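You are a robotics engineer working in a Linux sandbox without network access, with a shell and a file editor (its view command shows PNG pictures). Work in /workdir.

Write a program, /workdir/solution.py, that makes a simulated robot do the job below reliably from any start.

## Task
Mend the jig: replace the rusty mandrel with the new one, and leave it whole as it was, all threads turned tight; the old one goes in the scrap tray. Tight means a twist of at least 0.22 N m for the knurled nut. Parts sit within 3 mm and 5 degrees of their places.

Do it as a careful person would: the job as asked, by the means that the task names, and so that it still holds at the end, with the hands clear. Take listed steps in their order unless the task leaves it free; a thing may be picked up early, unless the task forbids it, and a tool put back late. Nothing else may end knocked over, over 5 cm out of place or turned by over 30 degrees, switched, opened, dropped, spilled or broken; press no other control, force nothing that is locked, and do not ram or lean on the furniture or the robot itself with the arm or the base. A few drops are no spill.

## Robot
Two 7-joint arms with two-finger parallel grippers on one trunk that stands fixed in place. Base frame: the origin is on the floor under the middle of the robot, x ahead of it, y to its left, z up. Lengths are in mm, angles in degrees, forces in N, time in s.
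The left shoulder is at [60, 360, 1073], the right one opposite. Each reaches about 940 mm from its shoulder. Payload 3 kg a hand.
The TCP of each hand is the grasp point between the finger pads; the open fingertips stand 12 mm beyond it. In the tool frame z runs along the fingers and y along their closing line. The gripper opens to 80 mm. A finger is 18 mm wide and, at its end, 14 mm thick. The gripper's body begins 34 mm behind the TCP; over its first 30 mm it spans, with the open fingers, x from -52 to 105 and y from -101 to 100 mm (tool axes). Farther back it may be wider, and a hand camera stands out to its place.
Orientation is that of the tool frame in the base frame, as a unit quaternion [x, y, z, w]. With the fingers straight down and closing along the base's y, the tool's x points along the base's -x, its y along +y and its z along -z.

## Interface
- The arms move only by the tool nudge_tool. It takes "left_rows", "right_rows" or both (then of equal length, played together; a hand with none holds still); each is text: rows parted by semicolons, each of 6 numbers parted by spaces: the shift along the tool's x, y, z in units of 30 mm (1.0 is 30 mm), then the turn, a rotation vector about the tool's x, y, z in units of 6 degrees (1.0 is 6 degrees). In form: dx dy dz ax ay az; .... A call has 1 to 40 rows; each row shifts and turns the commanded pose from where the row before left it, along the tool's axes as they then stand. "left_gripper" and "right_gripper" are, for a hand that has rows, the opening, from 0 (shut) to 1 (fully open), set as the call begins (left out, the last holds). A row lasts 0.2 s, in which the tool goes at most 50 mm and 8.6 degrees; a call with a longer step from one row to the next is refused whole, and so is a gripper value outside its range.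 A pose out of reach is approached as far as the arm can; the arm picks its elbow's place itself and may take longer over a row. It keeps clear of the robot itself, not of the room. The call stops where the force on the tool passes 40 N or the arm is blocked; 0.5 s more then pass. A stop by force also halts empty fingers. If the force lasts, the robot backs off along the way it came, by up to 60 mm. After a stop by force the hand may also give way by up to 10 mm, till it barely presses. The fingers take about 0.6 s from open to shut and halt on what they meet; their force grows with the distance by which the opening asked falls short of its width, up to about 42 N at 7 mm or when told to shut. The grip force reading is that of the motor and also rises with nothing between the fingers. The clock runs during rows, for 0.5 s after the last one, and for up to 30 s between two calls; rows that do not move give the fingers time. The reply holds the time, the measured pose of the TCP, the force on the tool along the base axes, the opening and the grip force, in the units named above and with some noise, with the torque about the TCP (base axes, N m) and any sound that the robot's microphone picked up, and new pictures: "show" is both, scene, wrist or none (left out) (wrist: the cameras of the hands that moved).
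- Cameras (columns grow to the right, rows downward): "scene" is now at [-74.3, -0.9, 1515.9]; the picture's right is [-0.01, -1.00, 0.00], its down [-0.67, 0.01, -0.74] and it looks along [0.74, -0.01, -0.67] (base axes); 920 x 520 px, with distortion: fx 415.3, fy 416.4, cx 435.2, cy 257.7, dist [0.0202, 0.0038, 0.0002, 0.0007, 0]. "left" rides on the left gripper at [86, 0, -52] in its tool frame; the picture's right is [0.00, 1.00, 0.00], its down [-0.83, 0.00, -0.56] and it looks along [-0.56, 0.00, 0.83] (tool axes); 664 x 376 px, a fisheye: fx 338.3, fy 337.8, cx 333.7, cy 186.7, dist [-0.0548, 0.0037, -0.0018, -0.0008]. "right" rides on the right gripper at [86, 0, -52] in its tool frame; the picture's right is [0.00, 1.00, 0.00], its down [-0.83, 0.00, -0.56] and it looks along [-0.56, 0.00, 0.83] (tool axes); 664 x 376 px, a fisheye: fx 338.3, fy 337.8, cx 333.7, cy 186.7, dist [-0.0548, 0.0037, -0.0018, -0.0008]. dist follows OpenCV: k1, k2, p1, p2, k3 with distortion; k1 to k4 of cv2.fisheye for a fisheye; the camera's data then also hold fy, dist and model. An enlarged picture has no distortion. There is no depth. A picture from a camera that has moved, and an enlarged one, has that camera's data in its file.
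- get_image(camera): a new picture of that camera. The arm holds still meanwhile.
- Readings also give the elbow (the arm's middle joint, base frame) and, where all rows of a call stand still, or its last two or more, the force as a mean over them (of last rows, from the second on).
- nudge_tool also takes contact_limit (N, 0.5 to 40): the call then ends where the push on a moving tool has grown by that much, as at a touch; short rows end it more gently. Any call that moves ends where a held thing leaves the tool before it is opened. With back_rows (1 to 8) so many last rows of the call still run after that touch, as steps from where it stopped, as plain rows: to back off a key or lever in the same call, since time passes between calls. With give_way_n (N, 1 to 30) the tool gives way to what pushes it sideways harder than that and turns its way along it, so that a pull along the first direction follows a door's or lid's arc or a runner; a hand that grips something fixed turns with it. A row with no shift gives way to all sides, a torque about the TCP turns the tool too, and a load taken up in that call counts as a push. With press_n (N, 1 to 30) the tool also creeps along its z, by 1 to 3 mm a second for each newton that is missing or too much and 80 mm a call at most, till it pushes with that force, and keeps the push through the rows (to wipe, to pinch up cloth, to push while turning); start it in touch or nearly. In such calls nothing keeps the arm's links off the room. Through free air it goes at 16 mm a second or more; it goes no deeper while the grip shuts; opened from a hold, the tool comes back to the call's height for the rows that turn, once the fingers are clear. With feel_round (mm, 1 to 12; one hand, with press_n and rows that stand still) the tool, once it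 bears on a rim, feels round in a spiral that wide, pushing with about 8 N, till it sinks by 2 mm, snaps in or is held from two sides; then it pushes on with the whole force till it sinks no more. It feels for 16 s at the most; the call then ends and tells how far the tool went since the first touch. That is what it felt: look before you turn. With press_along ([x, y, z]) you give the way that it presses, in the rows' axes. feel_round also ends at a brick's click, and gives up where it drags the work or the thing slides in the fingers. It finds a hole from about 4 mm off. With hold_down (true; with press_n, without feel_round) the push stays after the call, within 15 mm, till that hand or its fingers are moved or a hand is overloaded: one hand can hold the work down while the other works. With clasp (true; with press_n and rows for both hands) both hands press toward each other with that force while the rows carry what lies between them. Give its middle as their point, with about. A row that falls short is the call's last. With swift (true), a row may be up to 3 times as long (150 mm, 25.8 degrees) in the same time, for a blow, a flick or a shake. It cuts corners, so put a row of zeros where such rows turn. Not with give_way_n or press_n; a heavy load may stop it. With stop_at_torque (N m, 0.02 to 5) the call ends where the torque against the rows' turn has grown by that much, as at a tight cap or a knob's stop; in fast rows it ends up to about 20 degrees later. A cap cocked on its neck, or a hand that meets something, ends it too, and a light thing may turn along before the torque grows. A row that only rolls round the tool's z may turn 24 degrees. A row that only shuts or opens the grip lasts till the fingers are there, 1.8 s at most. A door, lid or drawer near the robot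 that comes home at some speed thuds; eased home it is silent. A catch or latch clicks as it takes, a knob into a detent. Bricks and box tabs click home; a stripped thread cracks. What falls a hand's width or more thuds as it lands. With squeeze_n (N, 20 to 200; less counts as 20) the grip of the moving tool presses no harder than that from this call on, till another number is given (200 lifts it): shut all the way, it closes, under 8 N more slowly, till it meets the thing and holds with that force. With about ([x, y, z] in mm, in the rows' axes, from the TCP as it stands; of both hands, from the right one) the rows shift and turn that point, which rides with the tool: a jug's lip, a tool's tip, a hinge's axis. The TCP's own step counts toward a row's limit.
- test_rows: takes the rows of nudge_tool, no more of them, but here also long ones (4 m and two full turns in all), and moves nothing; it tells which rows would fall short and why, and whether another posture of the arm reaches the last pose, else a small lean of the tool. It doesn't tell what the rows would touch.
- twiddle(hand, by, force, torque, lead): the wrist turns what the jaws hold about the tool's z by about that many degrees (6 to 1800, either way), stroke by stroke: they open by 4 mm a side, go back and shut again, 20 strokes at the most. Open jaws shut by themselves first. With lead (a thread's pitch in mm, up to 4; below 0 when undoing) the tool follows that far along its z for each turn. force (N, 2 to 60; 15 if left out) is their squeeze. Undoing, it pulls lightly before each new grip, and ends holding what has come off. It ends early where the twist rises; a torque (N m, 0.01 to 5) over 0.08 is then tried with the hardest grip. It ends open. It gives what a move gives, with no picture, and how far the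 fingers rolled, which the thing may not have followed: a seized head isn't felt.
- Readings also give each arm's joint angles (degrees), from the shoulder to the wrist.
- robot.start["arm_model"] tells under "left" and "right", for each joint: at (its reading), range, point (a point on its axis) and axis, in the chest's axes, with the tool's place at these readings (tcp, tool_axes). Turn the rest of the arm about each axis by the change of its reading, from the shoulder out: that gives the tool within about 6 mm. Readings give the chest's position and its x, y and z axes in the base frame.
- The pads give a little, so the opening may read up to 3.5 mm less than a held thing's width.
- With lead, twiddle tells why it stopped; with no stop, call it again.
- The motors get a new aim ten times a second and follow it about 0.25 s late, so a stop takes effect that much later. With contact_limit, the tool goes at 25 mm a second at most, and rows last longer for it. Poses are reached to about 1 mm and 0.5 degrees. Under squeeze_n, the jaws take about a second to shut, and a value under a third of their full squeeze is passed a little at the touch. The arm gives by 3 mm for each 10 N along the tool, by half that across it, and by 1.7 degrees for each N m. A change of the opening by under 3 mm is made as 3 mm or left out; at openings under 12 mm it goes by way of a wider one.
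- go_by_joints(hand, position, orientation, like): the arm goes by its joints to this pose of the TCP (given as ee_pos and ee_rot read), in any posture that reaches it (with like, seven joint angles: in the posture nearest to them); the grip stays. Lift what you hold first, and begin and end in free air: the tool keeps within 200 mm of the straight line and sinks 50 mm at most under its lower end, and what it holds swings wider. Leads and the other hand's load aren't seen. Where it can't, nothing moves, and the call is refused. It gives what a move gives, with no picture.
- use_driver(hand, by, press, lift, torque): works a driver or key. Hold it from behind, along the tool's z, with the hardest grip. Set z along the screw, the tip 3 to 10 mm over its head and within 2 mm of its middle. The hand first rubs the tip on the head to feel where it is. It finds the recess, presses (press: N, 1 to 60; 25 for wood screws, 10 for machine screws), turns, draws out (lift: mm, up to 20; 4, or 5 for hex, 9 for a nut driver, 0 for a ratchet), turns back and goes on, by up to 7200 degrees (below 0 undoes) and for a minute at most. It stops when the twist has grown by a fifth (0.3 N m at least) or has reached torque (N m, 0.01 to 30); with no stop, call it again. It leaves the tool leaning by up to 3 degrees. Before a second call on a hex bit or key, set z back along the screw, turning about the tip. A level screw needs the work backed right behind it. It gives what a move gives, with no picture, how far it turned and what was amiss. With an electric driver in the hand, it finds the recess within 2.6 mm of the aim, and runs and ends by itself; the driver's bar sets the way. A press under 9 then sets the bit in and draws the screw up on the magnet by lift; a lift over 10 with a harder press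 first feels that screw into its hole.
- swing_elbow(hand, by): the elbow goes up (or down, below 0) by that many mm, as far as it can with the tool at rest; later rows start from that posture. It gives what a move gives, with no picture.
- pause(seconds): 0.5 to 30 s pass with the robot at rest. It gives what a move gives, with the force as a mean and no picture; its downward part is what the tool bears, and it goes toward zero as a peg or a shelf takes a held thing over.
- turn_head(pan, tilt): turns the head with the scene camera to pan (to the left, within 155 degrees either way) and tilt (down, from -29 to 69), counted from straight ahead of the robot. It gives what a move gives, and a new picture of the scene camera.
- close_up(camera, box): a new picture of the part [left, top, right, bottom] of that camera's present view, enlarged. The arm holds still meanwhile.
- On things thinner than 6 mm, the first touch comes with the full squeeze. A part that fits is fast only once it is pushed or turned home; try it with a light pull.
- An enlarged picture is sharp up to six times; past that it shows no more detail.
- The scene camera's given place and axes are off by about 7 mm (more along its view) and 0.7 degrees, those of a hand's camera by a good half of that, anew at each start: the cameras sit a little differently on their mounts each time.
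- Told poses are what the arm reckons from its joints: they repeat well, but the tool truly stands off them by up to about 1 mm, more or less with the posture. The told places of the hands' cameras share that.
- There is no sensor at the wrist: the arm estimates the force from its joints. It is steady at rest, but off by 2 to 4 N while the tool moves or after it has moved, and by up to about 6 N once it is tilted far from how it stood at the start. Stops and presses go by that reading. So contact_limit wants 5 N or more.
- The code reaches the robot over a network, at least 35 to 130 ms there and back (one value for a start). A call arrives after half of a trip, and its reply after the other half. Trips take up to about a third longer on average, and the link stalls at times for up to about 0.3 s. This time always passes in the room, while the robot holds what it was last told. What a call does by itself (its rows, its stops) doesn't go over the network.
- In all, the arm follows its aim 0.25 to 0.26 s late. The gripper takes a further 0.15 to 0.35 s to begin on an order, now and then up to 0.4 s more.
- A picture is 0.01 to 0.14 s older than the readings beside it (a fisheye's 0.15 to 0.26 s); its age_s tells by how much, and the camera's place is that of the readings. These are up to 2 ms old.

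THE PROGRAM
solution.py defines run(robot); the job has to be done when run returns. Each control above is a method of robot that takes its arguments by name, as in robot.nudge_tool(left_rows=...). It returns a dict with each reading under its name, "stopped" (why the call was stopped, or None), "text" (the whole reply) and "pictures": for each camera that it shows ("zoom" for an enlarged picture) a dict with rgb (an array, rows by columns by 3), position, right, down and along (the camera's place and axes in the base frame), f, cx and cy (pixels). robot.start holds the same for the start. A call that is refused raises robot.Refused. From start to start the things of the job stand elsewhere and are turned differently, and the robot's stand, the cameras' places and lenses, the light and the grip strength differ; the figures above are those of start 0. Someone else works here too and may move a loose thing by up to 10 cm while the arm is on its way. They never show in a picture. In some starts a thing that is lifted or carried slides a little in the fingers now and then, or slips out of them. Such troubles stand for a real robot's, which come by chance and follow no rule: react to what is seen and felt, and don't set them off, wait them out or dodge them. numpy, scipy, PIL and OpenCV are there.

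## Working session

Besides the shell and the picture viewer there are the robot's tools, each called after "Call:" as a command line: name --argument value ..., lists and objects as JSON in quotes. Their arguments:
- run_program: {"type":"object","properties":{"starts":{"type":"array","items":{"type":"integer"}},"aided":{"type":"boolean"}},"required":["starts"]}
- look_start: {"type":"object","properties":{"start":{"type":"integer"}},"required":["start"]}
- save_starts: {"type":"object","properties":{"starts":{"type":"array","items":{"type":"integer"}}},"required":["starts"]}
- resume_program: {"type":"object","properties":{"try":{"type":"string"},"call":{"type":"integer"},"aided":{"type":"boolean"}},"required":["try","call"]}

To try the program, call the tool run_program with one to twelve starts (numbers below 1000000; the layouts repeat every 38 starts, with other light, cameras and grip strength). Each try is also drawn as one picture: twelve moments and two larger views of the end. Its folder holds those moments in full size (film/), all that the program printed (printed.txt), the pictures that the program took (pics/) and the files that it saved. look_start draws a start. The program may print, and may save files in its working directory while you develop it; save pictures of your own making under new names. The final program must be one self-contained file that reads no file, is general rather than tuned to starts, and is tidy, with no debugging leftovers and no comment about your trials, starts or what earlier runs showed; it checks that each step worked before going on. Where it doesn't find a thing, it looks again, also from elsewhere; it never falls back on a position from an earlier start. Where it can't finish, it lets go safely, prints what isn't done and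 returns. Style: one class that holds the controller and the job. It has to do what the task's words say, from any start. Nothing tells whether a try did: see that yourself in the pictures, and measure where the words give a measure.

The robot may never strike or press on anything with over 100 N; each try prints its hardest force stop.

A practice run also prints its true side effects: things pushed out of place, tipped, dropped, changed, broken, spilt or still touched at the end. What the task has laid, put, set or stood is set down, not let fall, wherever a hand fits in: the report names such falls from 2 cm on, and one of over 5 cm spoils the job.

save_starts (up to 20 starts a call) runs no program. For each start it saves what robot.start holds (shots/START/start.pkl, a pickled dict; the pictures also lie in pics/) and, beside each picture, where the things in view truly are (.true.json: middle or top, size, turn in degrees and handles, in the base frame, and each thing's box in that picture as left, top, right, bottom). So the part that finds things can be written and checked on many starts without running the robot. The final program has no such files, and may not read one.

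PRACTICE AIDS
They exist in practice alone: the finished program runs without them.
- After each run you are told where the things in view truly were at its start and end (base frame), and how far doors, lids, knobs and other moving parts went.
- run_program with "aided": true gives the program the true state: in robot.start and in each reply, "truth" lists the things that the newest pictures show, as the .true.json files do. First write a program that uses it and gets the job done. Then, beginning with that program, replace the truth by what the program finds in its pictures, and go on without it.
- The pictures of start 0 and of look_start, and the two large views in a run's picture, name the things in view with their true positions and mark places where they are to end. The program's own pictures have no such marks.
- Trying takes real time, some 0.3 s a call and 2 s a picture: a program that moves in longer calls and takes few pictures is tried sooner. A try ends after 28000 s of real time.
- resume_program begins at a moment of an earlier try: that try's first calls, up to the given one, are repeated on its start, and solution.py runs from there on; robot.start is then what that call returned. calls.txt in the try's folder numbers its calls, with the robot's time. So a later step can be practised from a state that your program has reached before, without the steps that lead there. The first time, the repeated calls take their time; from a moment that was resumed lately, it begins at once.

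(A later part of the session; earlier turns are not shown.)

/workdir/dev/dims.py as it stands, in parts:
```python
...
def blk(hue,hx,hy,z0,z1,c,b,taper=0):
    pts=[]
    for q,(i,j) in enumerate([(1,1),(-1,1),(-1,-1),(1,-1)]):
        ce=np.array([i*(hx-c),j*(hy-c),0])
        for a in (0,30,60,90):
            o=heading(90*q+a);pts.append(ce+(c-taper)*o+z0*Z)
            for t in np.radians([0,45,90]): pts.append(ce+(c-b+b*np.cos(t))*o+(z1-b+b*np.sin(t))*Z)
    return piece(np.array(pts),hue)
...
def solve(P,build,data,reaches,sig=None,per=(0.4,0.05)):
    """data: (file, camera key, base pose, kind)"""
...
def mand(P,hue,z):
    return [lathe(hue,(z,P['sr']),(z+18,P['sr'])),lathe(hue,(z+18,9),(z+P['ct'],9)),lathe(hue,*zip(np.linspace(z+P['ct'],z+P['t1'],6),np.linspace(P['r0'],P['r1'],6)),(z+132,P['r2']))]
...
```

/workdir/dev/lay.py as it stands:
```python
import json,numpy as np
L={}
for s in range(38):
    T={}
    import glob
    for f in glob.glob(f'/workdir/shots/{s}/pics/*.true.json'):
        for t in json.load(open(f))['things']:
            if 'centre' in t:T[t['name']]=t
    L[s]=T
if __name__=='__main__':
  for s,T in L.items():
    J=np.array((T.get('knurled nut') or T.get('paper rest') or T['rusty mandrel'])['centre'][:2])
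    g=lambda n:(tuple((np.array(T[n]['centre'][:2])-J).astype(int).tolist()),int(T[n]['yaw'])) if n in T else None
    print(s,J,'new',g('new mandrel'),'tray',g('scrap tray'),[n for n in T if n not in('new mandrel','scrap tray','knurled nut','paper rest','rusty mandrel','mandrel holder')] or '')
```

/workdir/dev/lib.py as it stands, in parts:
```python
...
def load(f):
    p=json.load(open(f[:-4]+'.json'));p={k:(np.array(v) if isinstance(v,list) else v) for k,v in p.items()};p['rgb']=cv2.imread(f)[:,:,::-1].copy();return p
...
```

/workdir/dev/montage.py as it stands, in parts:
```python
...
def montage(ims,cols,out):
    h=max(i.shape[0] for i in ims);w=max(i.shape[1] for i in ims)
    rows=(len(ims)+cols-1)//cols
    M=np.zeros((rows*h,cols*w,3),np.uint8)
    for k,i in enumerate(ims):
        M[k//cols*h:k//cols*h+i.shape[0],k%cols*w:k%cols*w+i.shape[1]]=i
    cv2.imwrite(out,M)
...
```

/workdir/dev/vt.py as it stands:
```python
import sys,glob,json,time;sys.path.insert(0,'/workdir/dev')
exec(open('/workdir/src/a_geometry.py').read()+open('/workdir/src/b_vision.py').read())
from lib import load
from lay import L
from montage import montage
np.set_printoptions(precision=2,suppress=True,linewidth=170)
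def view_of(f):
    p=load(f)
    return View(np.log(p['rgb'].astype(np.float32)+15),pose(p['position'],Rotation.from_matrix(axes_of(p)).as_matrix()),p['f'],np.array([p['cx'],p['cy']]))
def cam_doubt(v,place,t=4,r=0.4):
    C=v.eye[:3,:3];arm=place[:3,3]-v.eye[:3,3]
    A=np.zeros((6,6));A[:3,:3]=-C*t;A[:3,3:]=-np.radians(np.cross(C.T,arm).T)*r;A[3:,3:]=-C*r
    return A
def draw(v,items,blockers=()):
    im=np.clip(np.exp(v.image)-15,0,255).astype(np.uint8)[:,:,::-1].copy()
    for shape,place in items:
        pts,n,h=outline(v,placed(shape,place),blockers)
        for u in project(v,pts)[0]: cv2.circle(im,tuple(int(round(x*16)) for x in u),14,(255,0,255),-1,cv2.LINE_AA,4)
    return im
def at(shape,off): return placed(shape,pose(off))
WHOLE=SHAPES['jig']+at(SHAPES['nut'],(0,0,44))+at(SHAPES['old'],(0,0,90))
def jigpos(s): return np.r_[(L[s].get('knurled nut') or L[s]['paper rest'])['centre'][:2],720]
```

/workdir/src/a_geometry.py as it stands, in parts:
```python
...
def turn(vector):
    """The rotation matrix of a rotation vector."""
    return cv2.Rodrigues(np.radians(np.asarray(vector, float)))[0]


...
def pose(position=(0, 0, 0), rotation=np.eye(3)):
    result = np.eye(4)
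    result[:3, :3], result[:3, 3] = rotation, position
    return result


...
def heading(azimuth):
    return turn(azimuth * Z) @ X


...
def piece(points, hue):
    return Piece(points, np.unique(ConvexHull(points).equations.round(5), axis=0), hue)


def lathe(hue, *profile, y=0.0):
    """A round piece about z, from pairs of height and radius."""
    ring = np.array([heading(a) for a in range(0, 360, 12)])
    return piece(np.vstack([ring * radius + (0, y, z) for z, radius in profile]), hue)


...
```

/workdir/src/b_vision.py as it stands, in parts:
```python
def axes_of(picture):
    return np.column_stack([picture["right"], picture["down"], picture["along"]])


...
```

```bash
cd /workdir && python dev/lay.py | cut -c1-150; cat dev/montage.py; cat dev/e16.py; cat dev/e13.py; cat dev/e14.py; cat dev/e15.py; python -c "
import json;print(json.dumps(json.load(open('shots/0/pics/000_scene.true.json')))[:2500])"
```

```text
0 [785. -30.] new ((17, -167), -68) tray ((10, 203), -55) 
1 [735. -30.] new ((-76, -191), -112) tray ((13, 188), -74) 
2 [735. -30.] new ((-80, -132), -95) tray ((32, 280), -88) 
3 [735. -30.] new ((-42, -175), -99) tray ((-12, 244), -86) 
4 [735. -80.] new ((85, -258), -53) tray ((88, 173), -97) ['catch tray', 'top plate']
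5 [735. -30.] new ((52, -173), -114) tray ((14, 235), -115) 
6 [735. -80.] new ((-6, -214), -57) tray None 
7 [735. -30.] new ((-62, -241), -51) tray ((-44, 261), -90) 
8 [785. -30.] new ((-103, -158), -114) tray ((4, 289), -124) 
9 [785. -80.] new ((9, -141), -85) tray ((31, 279), -74) 
10 [735. -30.] new ((20, -234), -69) tray ((-23, 202), -117) 
11 [735. -30.] new ((-33, -205), -102) tray ((-39, 271), -76) 
12 [735. -30.] new ((-13, -223), -102) tray ((66, 255), -122) 
13 [735. -30.] new ((19, -203), -107) tray ((11, 166), -114) 
14 [735. -30.] new ((72, -176), -108) tray ((-66, 235), -105) ['catch tray']
15 [735. -30.] new ((-20, -232), -126) tray ((-9, 297), -67) 
16 [735. -30.] new ((73, -243), -73) tray ((-77, -135), -144) 
17 [785. -30.] new ((24, -257), -98) tray ((-47, 291), -58) ['top plate', 'catch tray']
18 [735. -30.] new ((-126, -222), -121) tray ((65, 184), -96) 
19 [785. -30.] new ((37, -176), -124) tray ((24, 283), -75) ['catch tray', 'top plate']
20 [785. -80.] new ((-42, -259), -118) tray ((11, 171), -116) 
21 [735. -30.] new ((86, -246), -71) tray ((28, 194), -64) 
22 [785. -80.] new ((-124, -112), -122) tray ((-27, 289), -77) ['top plate', 'catch tray']
23 [735. -80.] new ((-122, -194), -58) tray ((-30, 153), -94) 
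24 [735. -30.] new ((6, -219), -122) tray None 
25 [735. -30.] new ((36, -179), -110) tray ((-39, 252), -97) ['top plate']
26 [735. -30.] new ((-128, -231), -100) tray None 
27 [735. -30.] new ((-64, -229), -95) tray ((-14, 235), -56) 
28 [785. -80.] new ((34, -198), -109) tray ((28, 293), -90) ['top plate', 'catch tray']
29 [785. -80.] new ((4, -234), -107) tray ((-29, 273), -80) 
30 [785. -80.] new ((-84, -170), -73) tray ((-30, 246), -58) ['catch tray']
31 [735. -30.] new ((-79, -208), -99) tray ((25, 233), -115) 
32 [735. -80.] new ((49, -165), -83) tray ((28, 238), -78) 
33 [735. -30.] new ((-112, -157), -104) tray ((-17, 286), -70) 
34 [735. -80.] new ((30, -208), -121) tray ((111, 256), -100) ['catch tray', 'top plate']
35 [785. -80.] new ((-92, -216), -124) tray ((-38, 234), -74) 
36 [785. -80.] new ((-35, -204), -101) tray ((15, 250), -73) 
37 [735. -80.] new ((-33, -220), -101) tray ((-4, 180), -102) ['top plate', 'catch tray']
import sys,cv2,numpy as np
def montage(ims,cols,out):
    h=max(i.shape[0] for i in ims);w=max(i.shape[1] for i in ims)
    rows=(len(ims)+cols-1)//cols
    M=np.zeros((rows*h,cols*w,3),np.uint8)
    for k,i in enumerate(ims):
        M[k//cols*h:k//cols*h+i.shape[0],k%cols*w:k%cols*w+i.shape[1]]=i
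    cv2.imwrite(out,M)
if __name__=='__main__':
    out=sys.argv[1];cols=int(sys.argv[2]);sc=float(sys.argv[3])
    ims=[]
    for f in sys.argv[4:]:
        i=cv2.resize(cv2.imread(f),None,fx=sc,fy=sc,interpolation=cv2.INTER_AREA if sc<1 else cv2.INTER_CUBIC)
        cv2.putText(i,f[-28:],(3,12),0,0.4,(0,255,255),1)
        ims.append(i)
    montage(ims,cols,out)
def run(robot):
    d=Dev(robot);J=np.array([785,-80,764.]);h='left'
    st0=None
    def show(tag,n,h='right'):
        L=dict(d.last);d.cam(h);t=truth(d.last).get(n) or {'centre':0,'yaw':0,'tilt':0}
        print(tag,L['time_s'],d.meas(h)[0],t['centre'],t['yaw'],t['tilt'],'w',L[h+'_grip_width'],np.round(L[h+'_joint angles']).astype(int),(L['stopped'] or '')[30:90])
    d.move(h,[690,330,810],side(22,20));d.move(h,[690,330,768]);show('aside','knurled nut',h)
    h='right'
    def view(az,dip,up,dist,aim,rad=100):
        Q=side(az,dip,up);c=np.array(aim)-Q@np.array([-.56,0,.83])*dist-Q@[86,0,-52]
        if up: d.joints(h,c,Q,like=[30,50,0,90,-130,40,-25])
        else: d.move(h,c,Q,mm=45)
        d.grip(h,80,2);d.zoom(h,aim,rad)
    C=J+[0,0,10]
    Q=side(-10,20);f=side(-10,0)[:,2];H=np.array([785,-80,818.])-Q[:,2]*3
    d.move(h,H-f*45+[0,0,100],Q);d.move(h,H-f*45,grip=30);d.zoom(h,J,60);d.move(h,H,mm=10,contact_limit=10);d.grip(h,0,1);show('old','rusty mandrel')
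    d.move(h,H+[0,0,26],mm=6);d.move(h,[680,10,844]);d.move(h,[680,60,815]);show('side','rusty mandrel')
    d.move(h,[680,60,745],side(-90,110),deg=6);show('flat','rusty mandrel');d.zoom('scene',[680,60,730],100)
    d.move(h,[680,60,728],mm=2,contact_limit=6);show('down','rusty mandrel');d.grip(h,30,1);d.move(h,[680,90,830]);show('left','rusty mandrel');d.zoom(h,[680,70,725],85)
    d.move(h,[680,0,960],side(-60,95))
    M=np.array([661,-192,798.]);az=-9;Q=side(az,20);f=side(az,0)[:,2];H2=M+[0,0,8]-Q[:,2]*3
    d.joints(h,H2-f*40+[0,0,130],Q,like=[30,50,0,90,-130,40,-25]);d.zoom(h,J,90)
    d.move(h,H2-f*40);d.zoom(h,M-[0,0,20],60);d.move(h,H2,mm=10,contact_limit=10);d.grip(h,0,1);d.move(h,H2+[0,0,36],mm=6);show('new','new mandrel');d.zoom(h,M+[0,0,55],25)
    Q=side(-10,20);d.move(h,H+[-60,-20,24],Q);d.move(h,H+[0,0,22],mm=15);show('over','new mandrel');d.zoom(h,J+[0,0,30],60)
def run(robot):
    d=Dev(robot);J=np.array([785,-80,764.]);h='left'
    def at(az,dz=0,back=0,left=0):
        R=side(az,20);a=np.radians(az);f=np.array([np.cos(a),np.sin(a),0])
        return J+[0,0,3+dz]-f*(3+back)+R[:,1]*-left,R
    def arc(a,b,step,dz=0):
        n=int(np.ceil(abs(b-a)/step));return [at(a+(b-a)*k/n,dz) for k in range(1,n+1)]
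    def nut():
        d.cam(h);t=truth(d.last)['knurled nut'];print('   nut',t['centre'],t['yaw'],t['tilt'])
    def sync(): d.cmd[h]=d.meas(h)
    print(side(0,20)[:,1])
    d.move(h,[600,60,960],mm=45)
    A=-11
    d.joints(h,*at(A,140,45),like=[35,62,0,80,-135,40,-35]);d.say(h,'pre');d.zoom(h,J,100)
    d.move(h,*at(A,0,42),grip=42);d.say(h,'front');d.zoom(h,J,50)
    d.move(h,*at(A),mm=8,contact_limit=10);d.say(h,'in');d.grip(h,0,1);d.play(h,arc(A,5,2));d.say(h,'stroke');nut()
    d.grip(h,42,1);d.move(h,*at(A));d.move(h,*at(A,-3,36));d.grip(h,5,4);sync();b=29.3
    for k in range(4):
        sync();L=16;dz=-3+k*1.5
        c=[at(A,dz,b-3,L),at(A,dz,b-3,L),at(A,dz,b-3,.5*L),at(A,dz,b-3,-.3*L),at(A,dz,b-3,-L),at(A,dz,b+4,-L),at(A,dz,b+4,0),at(A,dz,b+4,L)]
        d.play(h,([at(A,dz,b+4,L)] if k==0 else [])+c*5 if k else [at(A,dz,b+4,L)]+c*4);d.say(h,'roll');nut()
    d.move(h,*at(A,6,36));d.grip(h,42,4);d.move(h,*at(A,6),mm=10);d.grip(h,0,1);d.move(h,*at(A,14),mm=2,contact_limit=7);d.say(h,'pull');nut()
    if d.last['stopped']:return
    d.move(h,*at(A,132),mm=15);nut();d.say(h,'up')
    p,R=at(A,132);d.move(h,p+[-100,300,0]);d.say(h,'aside');d.cam('scene')
def run(robot):
    d=Dev(robot);J=np.array([785,-80,764.]);h='left'
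    def at(az,dz=0,back=0,left=0):
        R=side(az,20);a=np.radians(az);f=np.array([np.cos(a),np.sin(a),0])
        return J+[0,0,3+dz]-f*(3+back)+R[:,1]*-left,R
    def arc(a,b,step,dz=0):
        n=int(np.ceil(abs(b-a)/step));return [at(a+(b-a)*k/n,dz) for k in range(1,n+1)]
    def nut():
        d.cam(h);t=truth(d.last)['knurled nut'];print('   nut',t['centre'],t['yaw'],t['tilt'])
    def sync(): d.cmd[h]=d.meas(h)
    A=-11;b=29.3;dz=2
    d.move(h,*at(A,dz,b+4,8))
    for k in range(2):
        d.move(h,*at(A,dz,b+4,12));d.move(h,*at(A,dz,b-3,12))
        for y in (6,2,-2,-6,-12):
            r=d.move(h,*at(A,dz,b-3,y));print(y,r['left_contact_force'],r['stopped']);nut()
        d.move(h,*at(A,dz,b+4,-12))
    d.move(h,*at(A,6,36));d.grip(h,42,4);d.move(h,*at(A,6),mm=10);d.grip(h,0,1);r=d.move(h,*at(A,14),mm=2,contact_limit=7);d.say(h,'pull');nut()
def run(robot):
    d=Dev(robot);D=side(0,90,False)
    d.both(([450,380,1020],D),([450,-380,1020],D))
    d.upd(robot.turn_head(pan=0,tilt=42))
    T=d.T;J=np.array(T['knurled nut']['centre']);M=np.array(T['new mandrel']['centre']);base={}
    def show(tag):
        o=[]
        for h,n in (('left','paper rest'),('right','new mandrel')):
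            p,R=d.meas(h);t=d.T[n];v=t['centre']-p;v0=base.setdefault(n,v)
            o.append('%s %d w%.1f'%(np.round(v-v0).astype(int),t['tilt'],d.last[h+'_grip_width']))
        print(tag,d.last['time_s'],*o,(d.last['stopped'] or '')[:20])
    th=np.radians(25);R=frame([0,-np.sin(th),-np.cos(th)],[0,1,0]);G=J+[0,46,27.5]
    az=np.degrees(np.arctan2(M[1]+360,M[0]-60))-24;Q=side(az,20);f=side(az,0)[:,2];H=M+[0,0,8]-Q[:,2]*3
    d.move('left',G+[0,30,140],R,mm=45,grip=62);d.zoom('left',J+[0,0,10],110)
    d.move('left',G+[0,0,30]);d.move('left',G,mm=10);d.grip('left',0,1);d.move('left',G+[0,0,115],mm=15);d.move('left',G+[-100,120,115])
    h='right';d.joints(h,H-f*40+[0,0,110],Q,like=[30,50,0,90,-130,40,-25]);d.zoom(h,M-[0,0,30],90)
    M2=np.array(d.T['new mandrel']['centre']);H=H+M2-M
    d.move(h,H-f*40,grip=30);d.zoom(h,M2,70);M3=np.array(d.T['new mandrel']['centre']);H=H+M3-M2
    d.move(h,H,mm=10,contact_limit=10);print('moved',M3-M,np.round(d.last['right_joint angles']).astype(int),np.round(d.meas(h)[0]-H,1));d.grip(h,0,1,show='wrist');d.cam('left');show('g')
    G=G+[-100,120,115]
    d.both((G,R),(H+[0,0,60],Q),mm=12,show='wrist');show('l')
    for k in range(4):
        d.both((G+[-60,60,0],R),(H+[-80,-60,80],Q),mm=10,show='wrist');show('c')
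        d.both((G,R),(H+[0,0,60],Q),mm=10,show='wrist');show('b')
    d.upd(robot.pause(seconds=10));d.cam('left');d.cam('right');d.cam('scene');show('e');print(d.T['new mandrel']['centre'],d.T['paper rest']['centre'])
{"time_s": 0.0, "things": [{"name": "new mandrel", "centre": [802.0, -197.0, 798.0], "size": [18.0, 18.0, 132.0], "yaw": -68.0, "tilt": 0, "foot_top_z": [732.0, 864.0], "box": [495, 215, 503, 250]}, {"name": "paper rest", "centre": [785.0, -30.0, 782.0], "size": [128.0, 40.0, 12.0], "yaw": -90.0, "tilt": 0, "foot_top_z": [776.0, 788.0], "box": [416, 237, 463, 250]}, {"name": "knurled nut", "centre": [785.0, -30.0, 764.0], "size": [35.0, 35.0, 16.0], "yaw": -90.0, "tilt": 0, "foot_top_z": [756.0, 772.0], "box": [433, 250, 446, 254]}, {"name": "rusty mandrel", "centre": [785.0, -30.0, 810.0], "size": [18.0, 18.0, 132.0], "yaw": -90.0, "tilt": 0, "foot_top_z": [744.0, 876.0], "box": [437, 215, 442, 244]}, {"name": "scrap tray", "top": [795.0, 173.0, 724.0], "size": [94.0, 184.0], "yaw": -55.0}, {"name": "scrap tray", "centre": [795.0, 173.0, 735.0], "size": [100.0, 190.0, 30.0], "yaw": -55.0, "tilt": 0, "foot_top_z": [720.0, 750.0], "box": [336, 227, 399, 283]}, {"name": "mandrel holder", "centre": [830.0, -185.0, 735.0], "size": [70.0, 120.0, 30.0], "yaw": -68.0, "tilt": 0, "foot_top_z": [720.0, 750.0], "box": [472, 227, 514, 266]}]}
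```

View /workdir/start0/pics/000_scene.png

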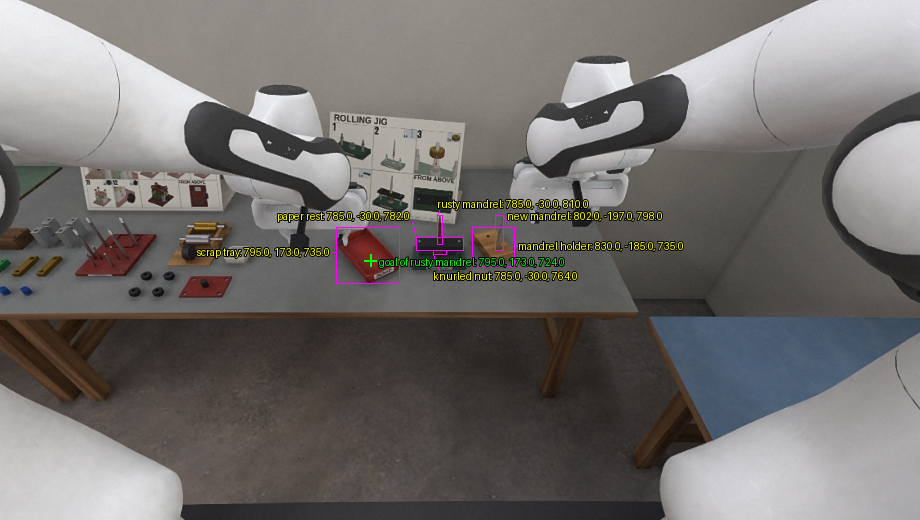

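View /workdir/dev/m.png

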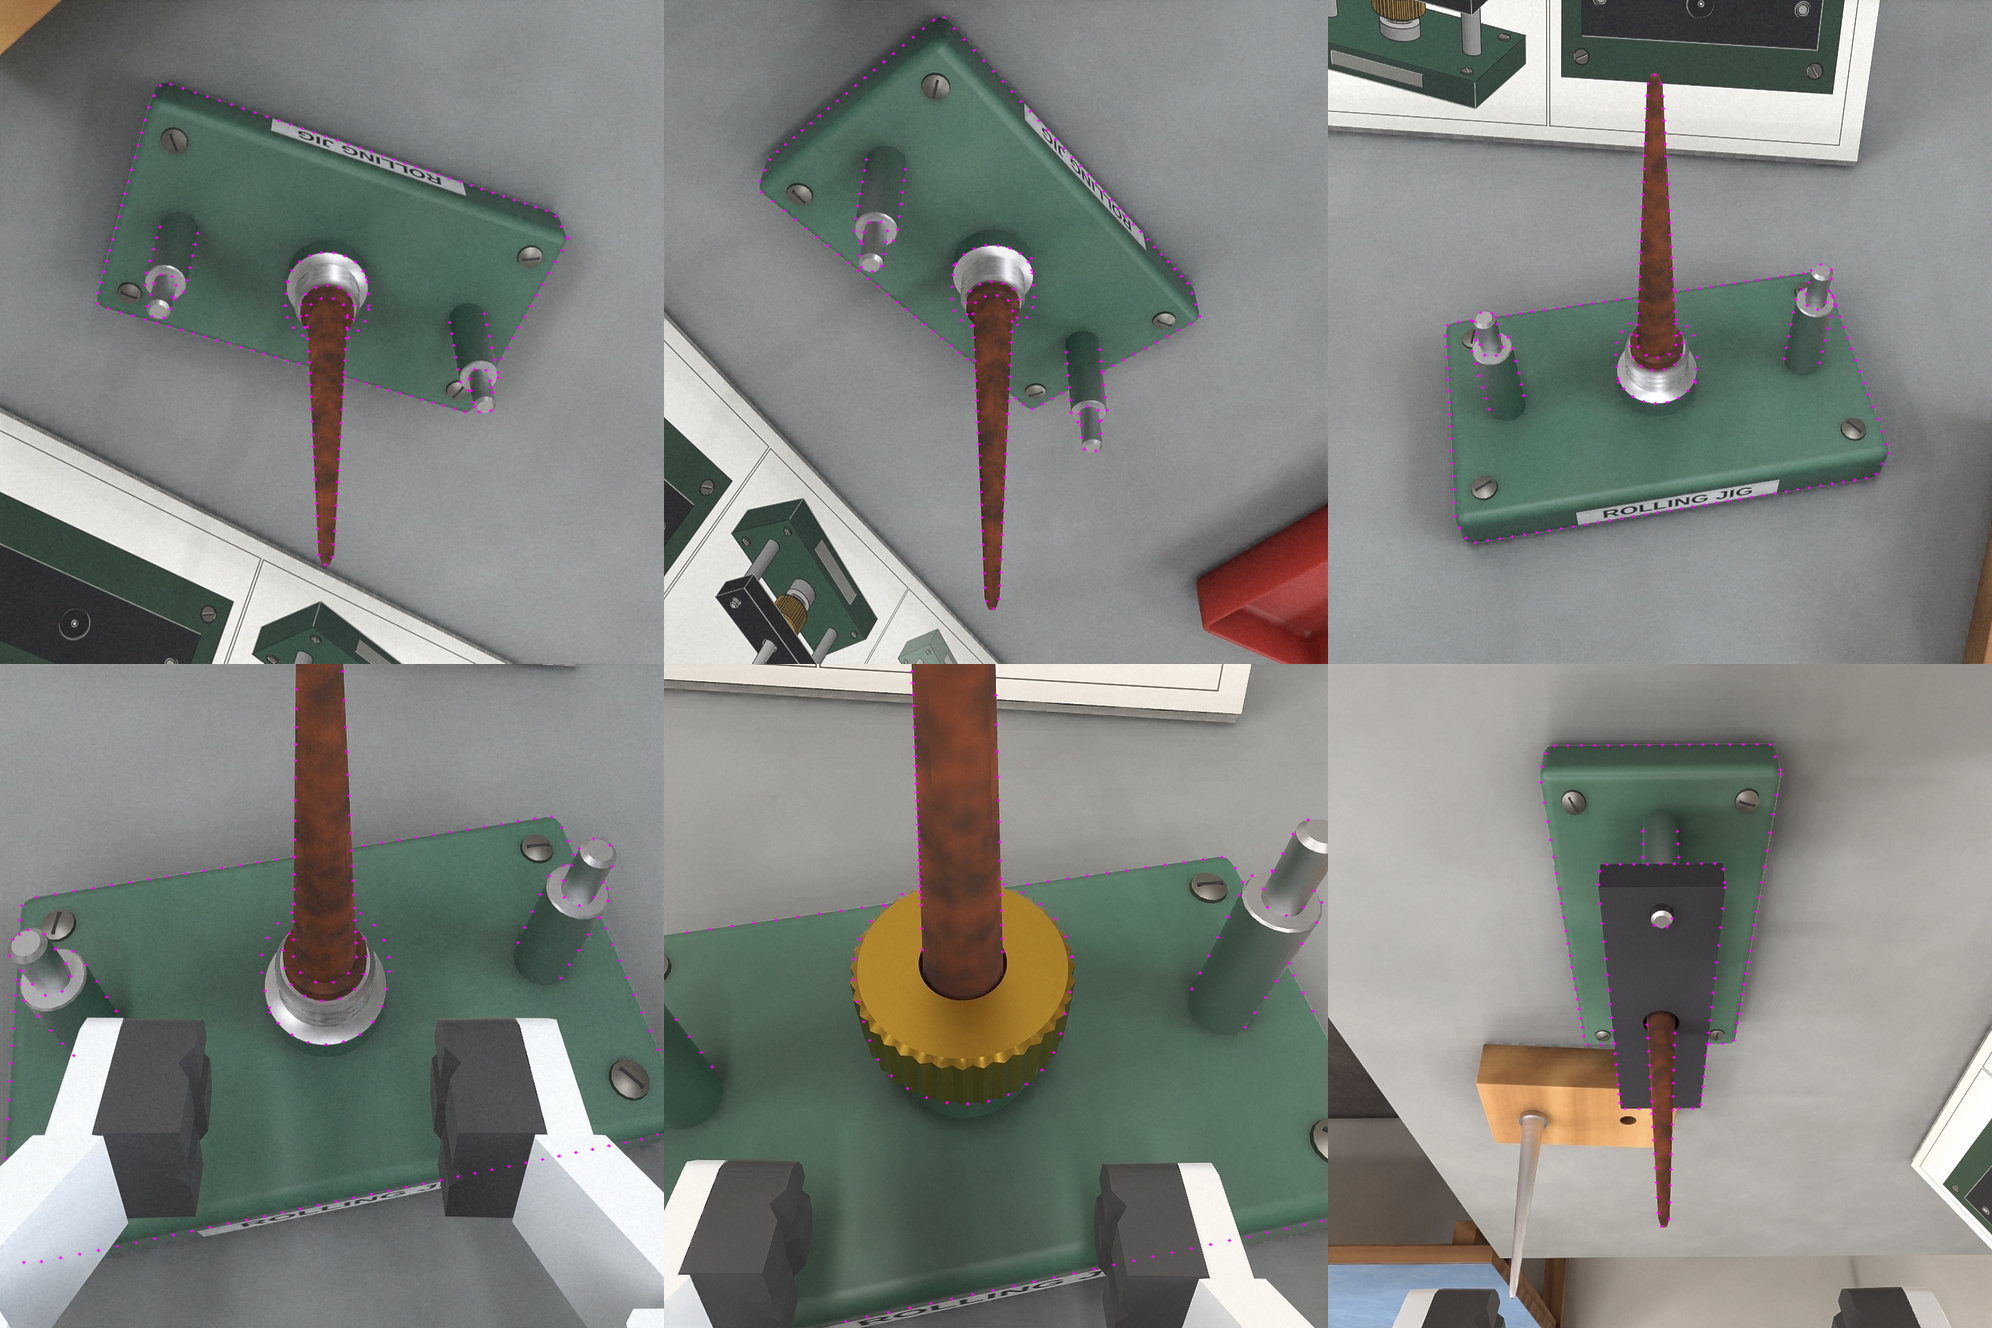

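```bash
cd /workdir && cat > dev/dims2.py <<'EOF'
exec(open('/workdir/dev/dims.py').read().split("if __name__")[0])
def blk2(hue,hx,hy,z0,z1,c,b,b0):
    pts=[]
    for q,(i,j) in enumerate([(1,1),(-1,1),(-1,-1),(1,-1)]):
        ce=np.array([i*(hx-c),j*(hy-c),0])
        for a in (0,30,60,90):
            o=heading(90*q+a)
            for t in np.radians([0,45,90]):
                pts.append(ce+(c-b+b*np.cos(t))*o+(z1-b+b*np.sin(t))*Z)
                pts.append(ce+(c-b0+b0*np.cos(t))*o+(z0+b0-b0*np.sin(t))*Z)
    return piece(np.array(pts),hue)
def jig(P,kind):
    s=[blk2(GREEN,P['hx'],P['hy'],0,P['bh'],P['c'],P['c']*.98,P['b0']),lathe(STEEL,(P['bh'],P['fr']),(P['ft'],P['fr'])),lathe(STEEL,(P['ft'],P['tr']),(P['tt'],P['tr']))]
    for y in(-P['py'],P['py']):
        s+=[lathe(STEEL,(P['bh'],P['pr']),(56,P['pr']),y=y),lathe(STEEL,(56,P['nr']),(P['nt']-1,P['nr']),(P['nt'],P['nr']-1),y=y)]
    if 'o' in kind:s+=mand(P,RUST,24)
    if 'n' in kind:s+=[lathe(BRASS,(36,P['nut']),(52,P['nut']))]
    if 'r' in kind:s+=[blk(BLACK,20,64,56,68,.02,.01)]
    return s
P=dict(hx=42,hy=75,bh=17,c=3,b0=2,fr=14,ft=29,tr=10,tt=42,py=54,pr=6.5,nr=3.5,nt=72,sr=5,ct=22.4,r0=6.8,r1=1.8,t1=129.2,r2=1,nut=17.5)
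g=pose(jigpos(22));r='runs/019_start22/pics/';q='runs/020_start22/pics/'
data=[(r+f'{k}_zoom.png','R',g,'o') for k in(105,110,114,120)]+[(q+'156_zoom.png','R',g,''),(q+'159_zoom.png','R',g,''),('runs/016_start22/pics/028_zoom.png','L',g,'on')]
for s in(2,3,4,6,10,11,12,13): data.append((f'runs/018_start{s}/pics/005_zoom.png',f'l{s}',pose(jigpos(s)),'onr'))
Q,ims,per=solve(P,jig,data,[8,6,5,4,3,3],sig=dict(c=1,b0=1,tr=1,tt=1));print(per[:8])
montage([ims[k] for k in (0,3,4,5,6,8)],3,'dev/m.png')
EOF
time python dev/dims2.py
```

```text
{'hx': 42.19, 'hy': 74.9, 'bh': 19.9, 'c': 3.71, 'b0': 3.56, 'fr': 13.99, 'ft': 29.5, 'tr': 9.87, 'tt': 42.25, 'py': 54.03, 'pr': 6.46, 'nr': 3.44, 'nt': 71.96, 'sr': 5.0, 'ct': 22.3, 'r0': 6.77, 'r1': 1.79, 't1': 129.23, 'r2': 1.08, 'nut': 17.79} med 0.2478860877676354
L [ 4.76 -2.12  5.53 -0.36 -0.06 -0.2 ]
R [ 1.44  1.56 -0.49 -0.03 -0.06  0.26]
l10 [-0.89 -2.14 -2.82  0.01  0.09 -0.2 ]
l11 [-0.35  1.44  4.23  0.15  0.17  0.19]
[[ 0.05 -0.29  0.01 -0.    0.   -0.01]
 [-0.2  -0.22 -0.27  0.01  0.02 -0.01]
 [ 0.53  0.25  0.41 -0.04  0.03 -0.01]
 [-0.12  0.02  0.15 -0.02  0.   -0.  ]
 [ 0.21 -0.07 -0.07  0.01  0.01 -0.01]
 [ 0.08  0.24 -0.12 -0.01  0.01  0.01]
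 [-0.03  0.04  0.02 -0.   -0.01 -0.  ]
 [ 0.01 -0.03 -0.04 -0.    0.   -0.  ]]
real	0m5.868s
user	0m6.725s
sys	0m0.152s
```

View /workdir/dev/m.png

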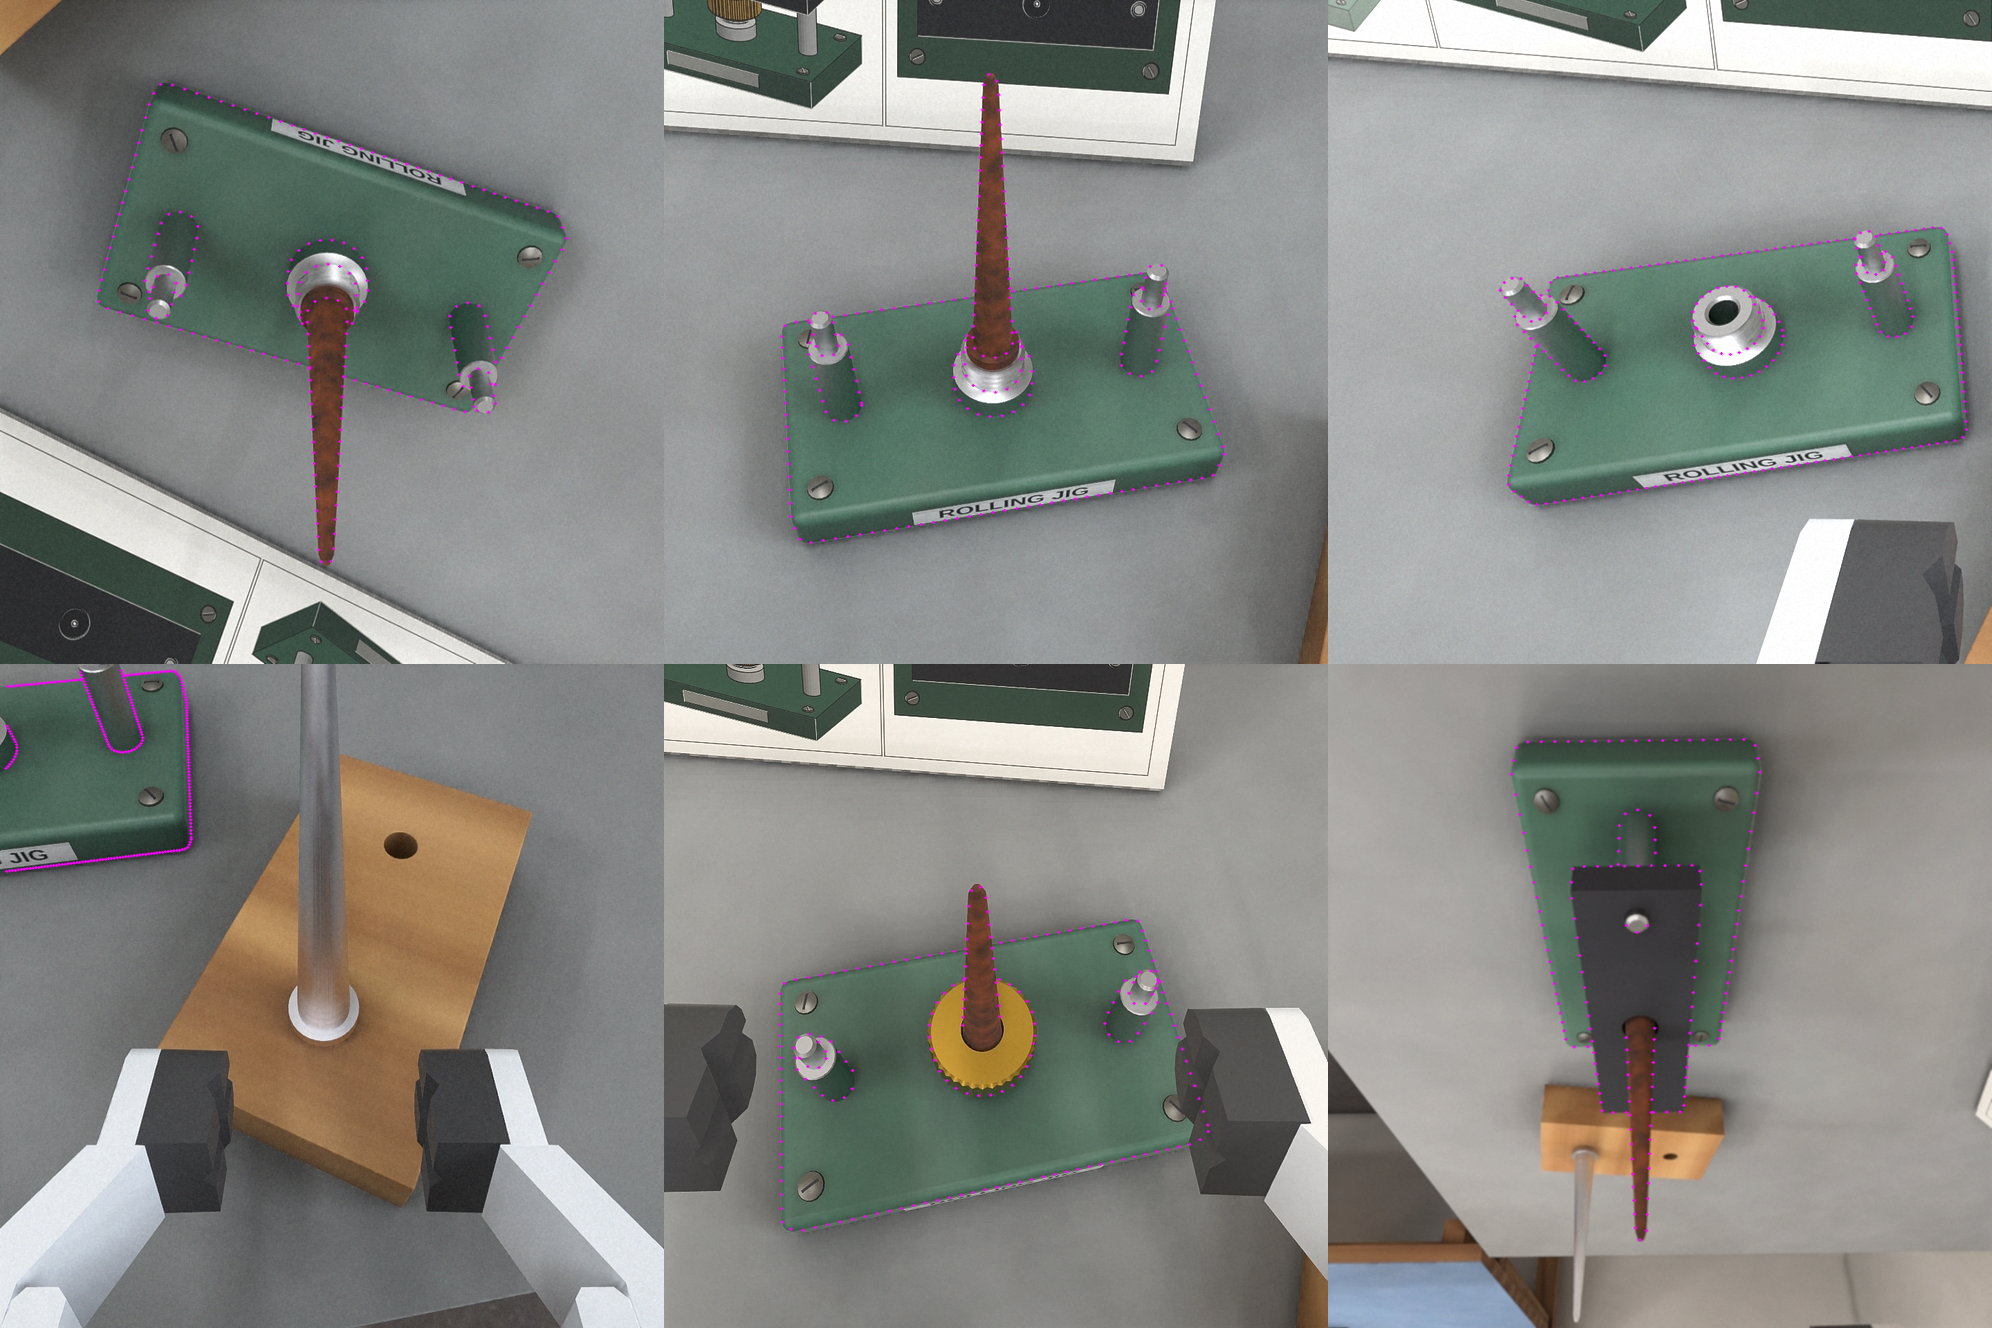

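```bash
cd /workdir && cat dev/e12.py; cat dev/e10.py | head -12; cat runs/020_start22/pics/159_zoom.json; echo; python - <<'EOF'
import pickle,numpy as np
np.set_printoptions(precision=2,suppress=True,linewidth=170)
s=pickle.load(open('shots/0/start.pkl','rb'))
print(list(s))
for k,v in s['arm_model']['left'].items(): print(k,np.array(v).tolist())
print({k:v for k,v in s['pictures']['left'].items() if k!='rgb'})
for i in range(0,38,6):
    s=pickle.load(open(f'shots/{i}/start.pkl','rb'));print(s['chest position'],s['head pan, tilt'],s['left_ee_pos'],s['right_ee_pos'])
EOF
ls runs/013_start2/pics; cat runs/013_start2/calls.txt | cut -c1-200 | head
```

```text
def run(robot):
    d=Dev(robot);h='left';J=np.array([785,-80,764.])
    th=np.radians(25);R=frame([0,-np.sin(th),-np.cos(th)],[0,1,0]);G=J+[0,46.8,12+15.5]
    def show(tag):
        t0=d.last['time_s'];L=dict(d.last);d.cam(h);p,Q=d.meas(h);t=d.T['paper rest']
        print(tag,t0,p-G,'rest',t['centre'],t['yaw'],t['tilt'],'F',L[h+'_contact_force'],(L['stopped'] or '')[:150])
    for mode in ('feel','give'):
      for off,yaw in (([0,-2,0],0),([1.5,0,0],0),([-1.5,1,0],0),([0,0,0],0.8)):
        d.cmd[h]=d.meas(h);Q=rot([0,0,1],yaw)@R;d.move(h,G+[0,0,18]+off,Q,mm=8)
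        if mode=='feel':
            d.upd(robot.nudge_tool(left_rows='0 0 0 0 0 0;0 0 0 0 0 0',press_n=10,feel_round=4,press_along=[float(v) for v in Q.T@[0,0,-1]]))
        else:
            d.move(h,G+off+[0,0,11],mm=1,give_way_n=2)
        show(mode+str(off)+str(yaw))
import time
def run(robot):
    d=Dev(robot);t0=time.time();D=side(0,90,False)
    d.both(([450,380,1020],D),([450,-380,1020],D))
    sc=d.upd(robot.turn_head(pan=0,tilt=42))['pictures']['scene']
    d.zoom('scene',[760,-30,740],270,sc)
    T=d.T;J=np.array(T['knurled nut']['centre']);M=np.array(T['new mandrel']['centre'])
    def show(tag):
        for h,n in (('left','paper rest'),('right','new mandrel')):
            p,R=d.meas(h);t=d.T[n]
            print(tag,d.last['time_s'],n,R.T@(t['centre']-p),t['yaw'],t['tilt'],'z',t['centre'][2],'w',d.last[h+'_grip_width'],d.last['stopped'] or '')
    print({n:t['centre'] for n,t in d.T.items() if n in('mandrel holder','scrap tray')})
{"position": [600.0, -181.6, 905.6], "right": [-0.1529, -0.9883, 0.0057], "down": [-0.8018, 0.1206, -0.5852], "along": [0.5776, -0.0941, -0.8109], "f": 623.4, "cx": 329.6, "cy": 199.0, "age_s": 0.165}
['stopped', 'text', 'time_s', 'left_ee_pos', 'left_ee_rot', 'left_contact_force', 'left_ft_torque', 'left_grip_width', 'left_finger_force', 'left_joint angles', 'left_elbow', 'right_ee_pos', 'right_ee_rot', 'right_contact_force', 'right_ft_torque', 'right_grip_width', 'right_finger_force', 'right_joint angles', 'right_elbow', 'chest position', 'chest axes', 'head pan, tilt', 'pictures', 'arm_model']
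at [12.4, -3.51, 4.99, 133.54, 0.43, 49.88, 17.11]
range [[-164.0, 164.0], [-99.0, 99.0], [-164.0, 164.0], [6.0, 174.0], [-164.0, 164.0], [-33.0, 179.0], [-209.0, 119.0]]
point [[60.0, 360.0, 0.0], [60.0, 360.0, 0.0], [41.1, 364.2, 315.4], [119.7, 339.5, 320.4], [451.2, 236.8, 136.5], [451.2, 236.8, 136.5], [535.4, 210.8, 29.7]]
axis [[0.0, 0.0, -1.0], [0.2147, 0.9767, 0.0], [0.0598, -0.0131, -0.9981], [0.2988, 0.9543, 0.0053], [-0.7316, 0.2255, 0.6434], [0.2941, 0.9558, -0.0005], [-0.0011, 0.0008, 1.0]]
slides [False, False, False, False, False, False, False]
tcp [535.5, 210.7, -70.3]
tool_axes [[-1.0, 0.0, -0.0011], [0.0, 1.0, -0.0008], [0.0011, -0.0008, -1.0]]
{'position': array([ 450.1,  210.3, 1054.4]), 'right': array([ 0.,  1., -0.]), 'down': array([ 0.83, -0.  ,  0.56]), 'along': array([ 0.56, -0.  , -0.83]), 'f': 338.3, 'cx': 333.7, 'cy': 186.7, 'fy': 337.8, 'dist': array([-0.05,  0.  , -0.  , -0.  ]), 'model': 'fisheye', 'age_s': 0.223}
[-0.1, 0.0, 1073.1] [-0.6, 42.0] [535.5, 210.6, 1002.7] [558.2, -254.6, 1038.5]
[0.0, -0.2, 1072.8] [-23.5, 46.0] [505.6, 165.5, 1055.4] [630.7, -276.1, 1083.8]
[-0.1, -0.0, 1072.9] [2.5, 42.9] [479.2, 211.5, 1011.3] [595.4, -215.3, 1073.1]
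[0.1, -0.1, 1073.1] [-8.0, 43.8] [595.0, 242.1, 1042.6] [553.9, -336.3, 1040.8]
[-0.1, 0.1, 1073.2] [1.0, 41.0] [491.0, 232.7, 1033.9] [582.0, -229.9, 1016.1]
[-0.1, -0.1, 1072.9] [0.1, 41.7] [683.6, 147.8, 1002.4] [519.9, -335.7, 1044.1]
[-0.1, -0.0, 1073.1] [0.9, 42.6] [581.6, 242.9, 1056.4] [528.2, -239.7, 1052.6]
000_left.json
000_left.png
000_right.json
000_right.png
000_scene.json
000_scene.png
002_scene.json
002_scene.png
003_zoom.json
003_zoom.png
005_left.json
005_left.png
006_right.json
006_right.png
007_zoom.json
007_zoom.png
010_right.json
010_right.png
011_zoom.json
011_zoom.png
013_left.json
013_left.png
013_right.json
013_right.png
014_left.json
014_left.png
014_right.json
014_right.png
014_scene.json
014_scene.png
015_right.json
015_right.png
016_zoom.json
016_zoom.png
017_left.json
017_left.png
017_right.json
017_right.png
018_left.json
018_left.png
018_right.json
018_right.png
019_left.json
019_left.png
019_right.json
019_right.png
021_left.json
021_left.png
021_right.json
021_right.png
022_scene.json
022_scene.png
1 1.6 s nudge_tool
2 2.8 s turn_head
3 3.0 s close_up
4 6.2 s nudge_tool
5 6.3 s get_image
6 6.4 s get_image
7 6.5 s close_up
8 8.1 s nudge_tool
9 8.2 s get_image
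10 8.3 s close_up
```

View /workdir/runs/013_start2/pics/003_zoom.png

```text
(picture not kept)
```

```bash
cd /workdir && cat > dev/dims3.py <<'EOF'
exec(open('/workdir/dev/dims2.py').read().split("P=dict(hx=42")[0])
import pickle
s0=pickle.load(open('shots/22/start.pkl','rb'))
T0=pose(s0['right_ee_pos'],Rotation.from_quat(s0['right_ee_rot']).as_matrix());p=s0['pictures']['right']
MOUNT=np.linalg.inv(T0)@pose(p['position'],axes_of(p));print(MOUNT.round(4).tolist())
a=np.radians(34);MOUNT=pose([86,0,-52],np.column_stack([Y,[-np.cos(a),0,-np.sin(a)],[-np.sin(a),0,np.cos(a)]]))
J=dict(hx=42.1,hy=75,bh=20,c=3.7,b0=3.6,fr=14,ft=29.5,tr=9.9,tt=42.2,py=54,pr=6.5,nr=3.45,nt=72,sr=5,ct=22.3,r0=6.8,r1=1.8,t1=129.2,r2=1.1,nut=17.7)
WHITE=(.4,.4,.4)
def box(hue,x,y,z): return piece(np.array(list(itertools.product(x,y,z)),float),hue)
def build(P,kind):
    if isinstance(kind,str) and kind in('o','','on','onr'): return jig(J,kind)
    if kind=='h': return [blk2(WOOD,P['hl'],P['hw'],0,P['hh'],P['hc'],P['hc']*.9,P['hc']*.9)]
    w=kind/2;s=[]
    for k in(1,-1):
        s+=[box(BLACK,(-P['x0'],P['x1']),(k*(w+P['y0']),k*(w+P['y1'])),(P['z0'],P['z1'])),box(WHITE,(-P['x0'],P['x1']),(k*(w+P['y1']),k*(w+P['y2'])),(P['z0'],P['z1']))]
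    return s
P=dict(x0=9,x1=9,y0=2,y1=10,y2=14,z0=-6,z1=12,hl=60,hw=35,hh=30,hc=1)
g=pose(jigpos(22));r='runs/019_start22/pics/';q='runs/020_start22/pics/'
data=[(r+f'{k}_zoom.png','R',g,'o') for k in(105,110,114,120)]+[(q+'156_zoom.png','R',g,'')]
for f in (131,159): data.append((q+f'{f}_zoom.png','R',view_of(q+f'{f}_zoom.png').eye@np.linalg.inv(MOUNT),30))
h=L[22]['mandrel holder'];data.append((q+'159_zoom.png','R',pose([*h['centre'][:2],720],turn((h['yaw']+90)*Z)),'h'))
Q,ims,per=solve(P,build,data,[12,10,8,6,5,4,3,3],sig=dict(hc=.3));print(per)
montage([ims[k] for k in (5,6,7)],3,'dev/m.png')
EOF
time python dev/dims3.py
```

```text
[[0.0016, -0.8279, -0.5608, 85.4], [1.0, 0.003, -0.0016, 0.4], [0.0031, -0.5608, 0.828, -52.1], [0.0, 0.0, 0.0, 1.0]]
{'x0': 11.87, 'x1': 10.23, 'y0': 0.68, 'y1': 9.21, 'y2': 14.06, 'z0': -4.13, 'z1': 8.4, 'hl': 60.28, 'hw': 35.34, 'hh': 30.26, 'hc': 1.06} med 0.2655002287127806
R [ 1.41  1.05 -0.52 -0.11 -0.06  0.19]
[[ 0.07 -0.32 -0.07 -0.02 -0.01  0.  ]
 [-0.2  -0.27 -0.31 -0.    0.01  0.  ]
 [ 0.45  0.27  0.31 -0.05  0.02  0.01]
 [-0.08  0.02  0.11 -0.04  0.01  0.01]
 [ 0.06 -0.1  -0.14 -0.01  0.    0.01]
 [-0.03 -0.16 -0.2   0.02 -0.   -0.01]
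 [-0.07 -0.16  0.18  0.02 -0.   -0.02]
 [ 0.04  0.54 -0.05  0.    0.01 -0.06]]
real	0m3.361s
user	0m4.203s
sys	0m0.114s
```

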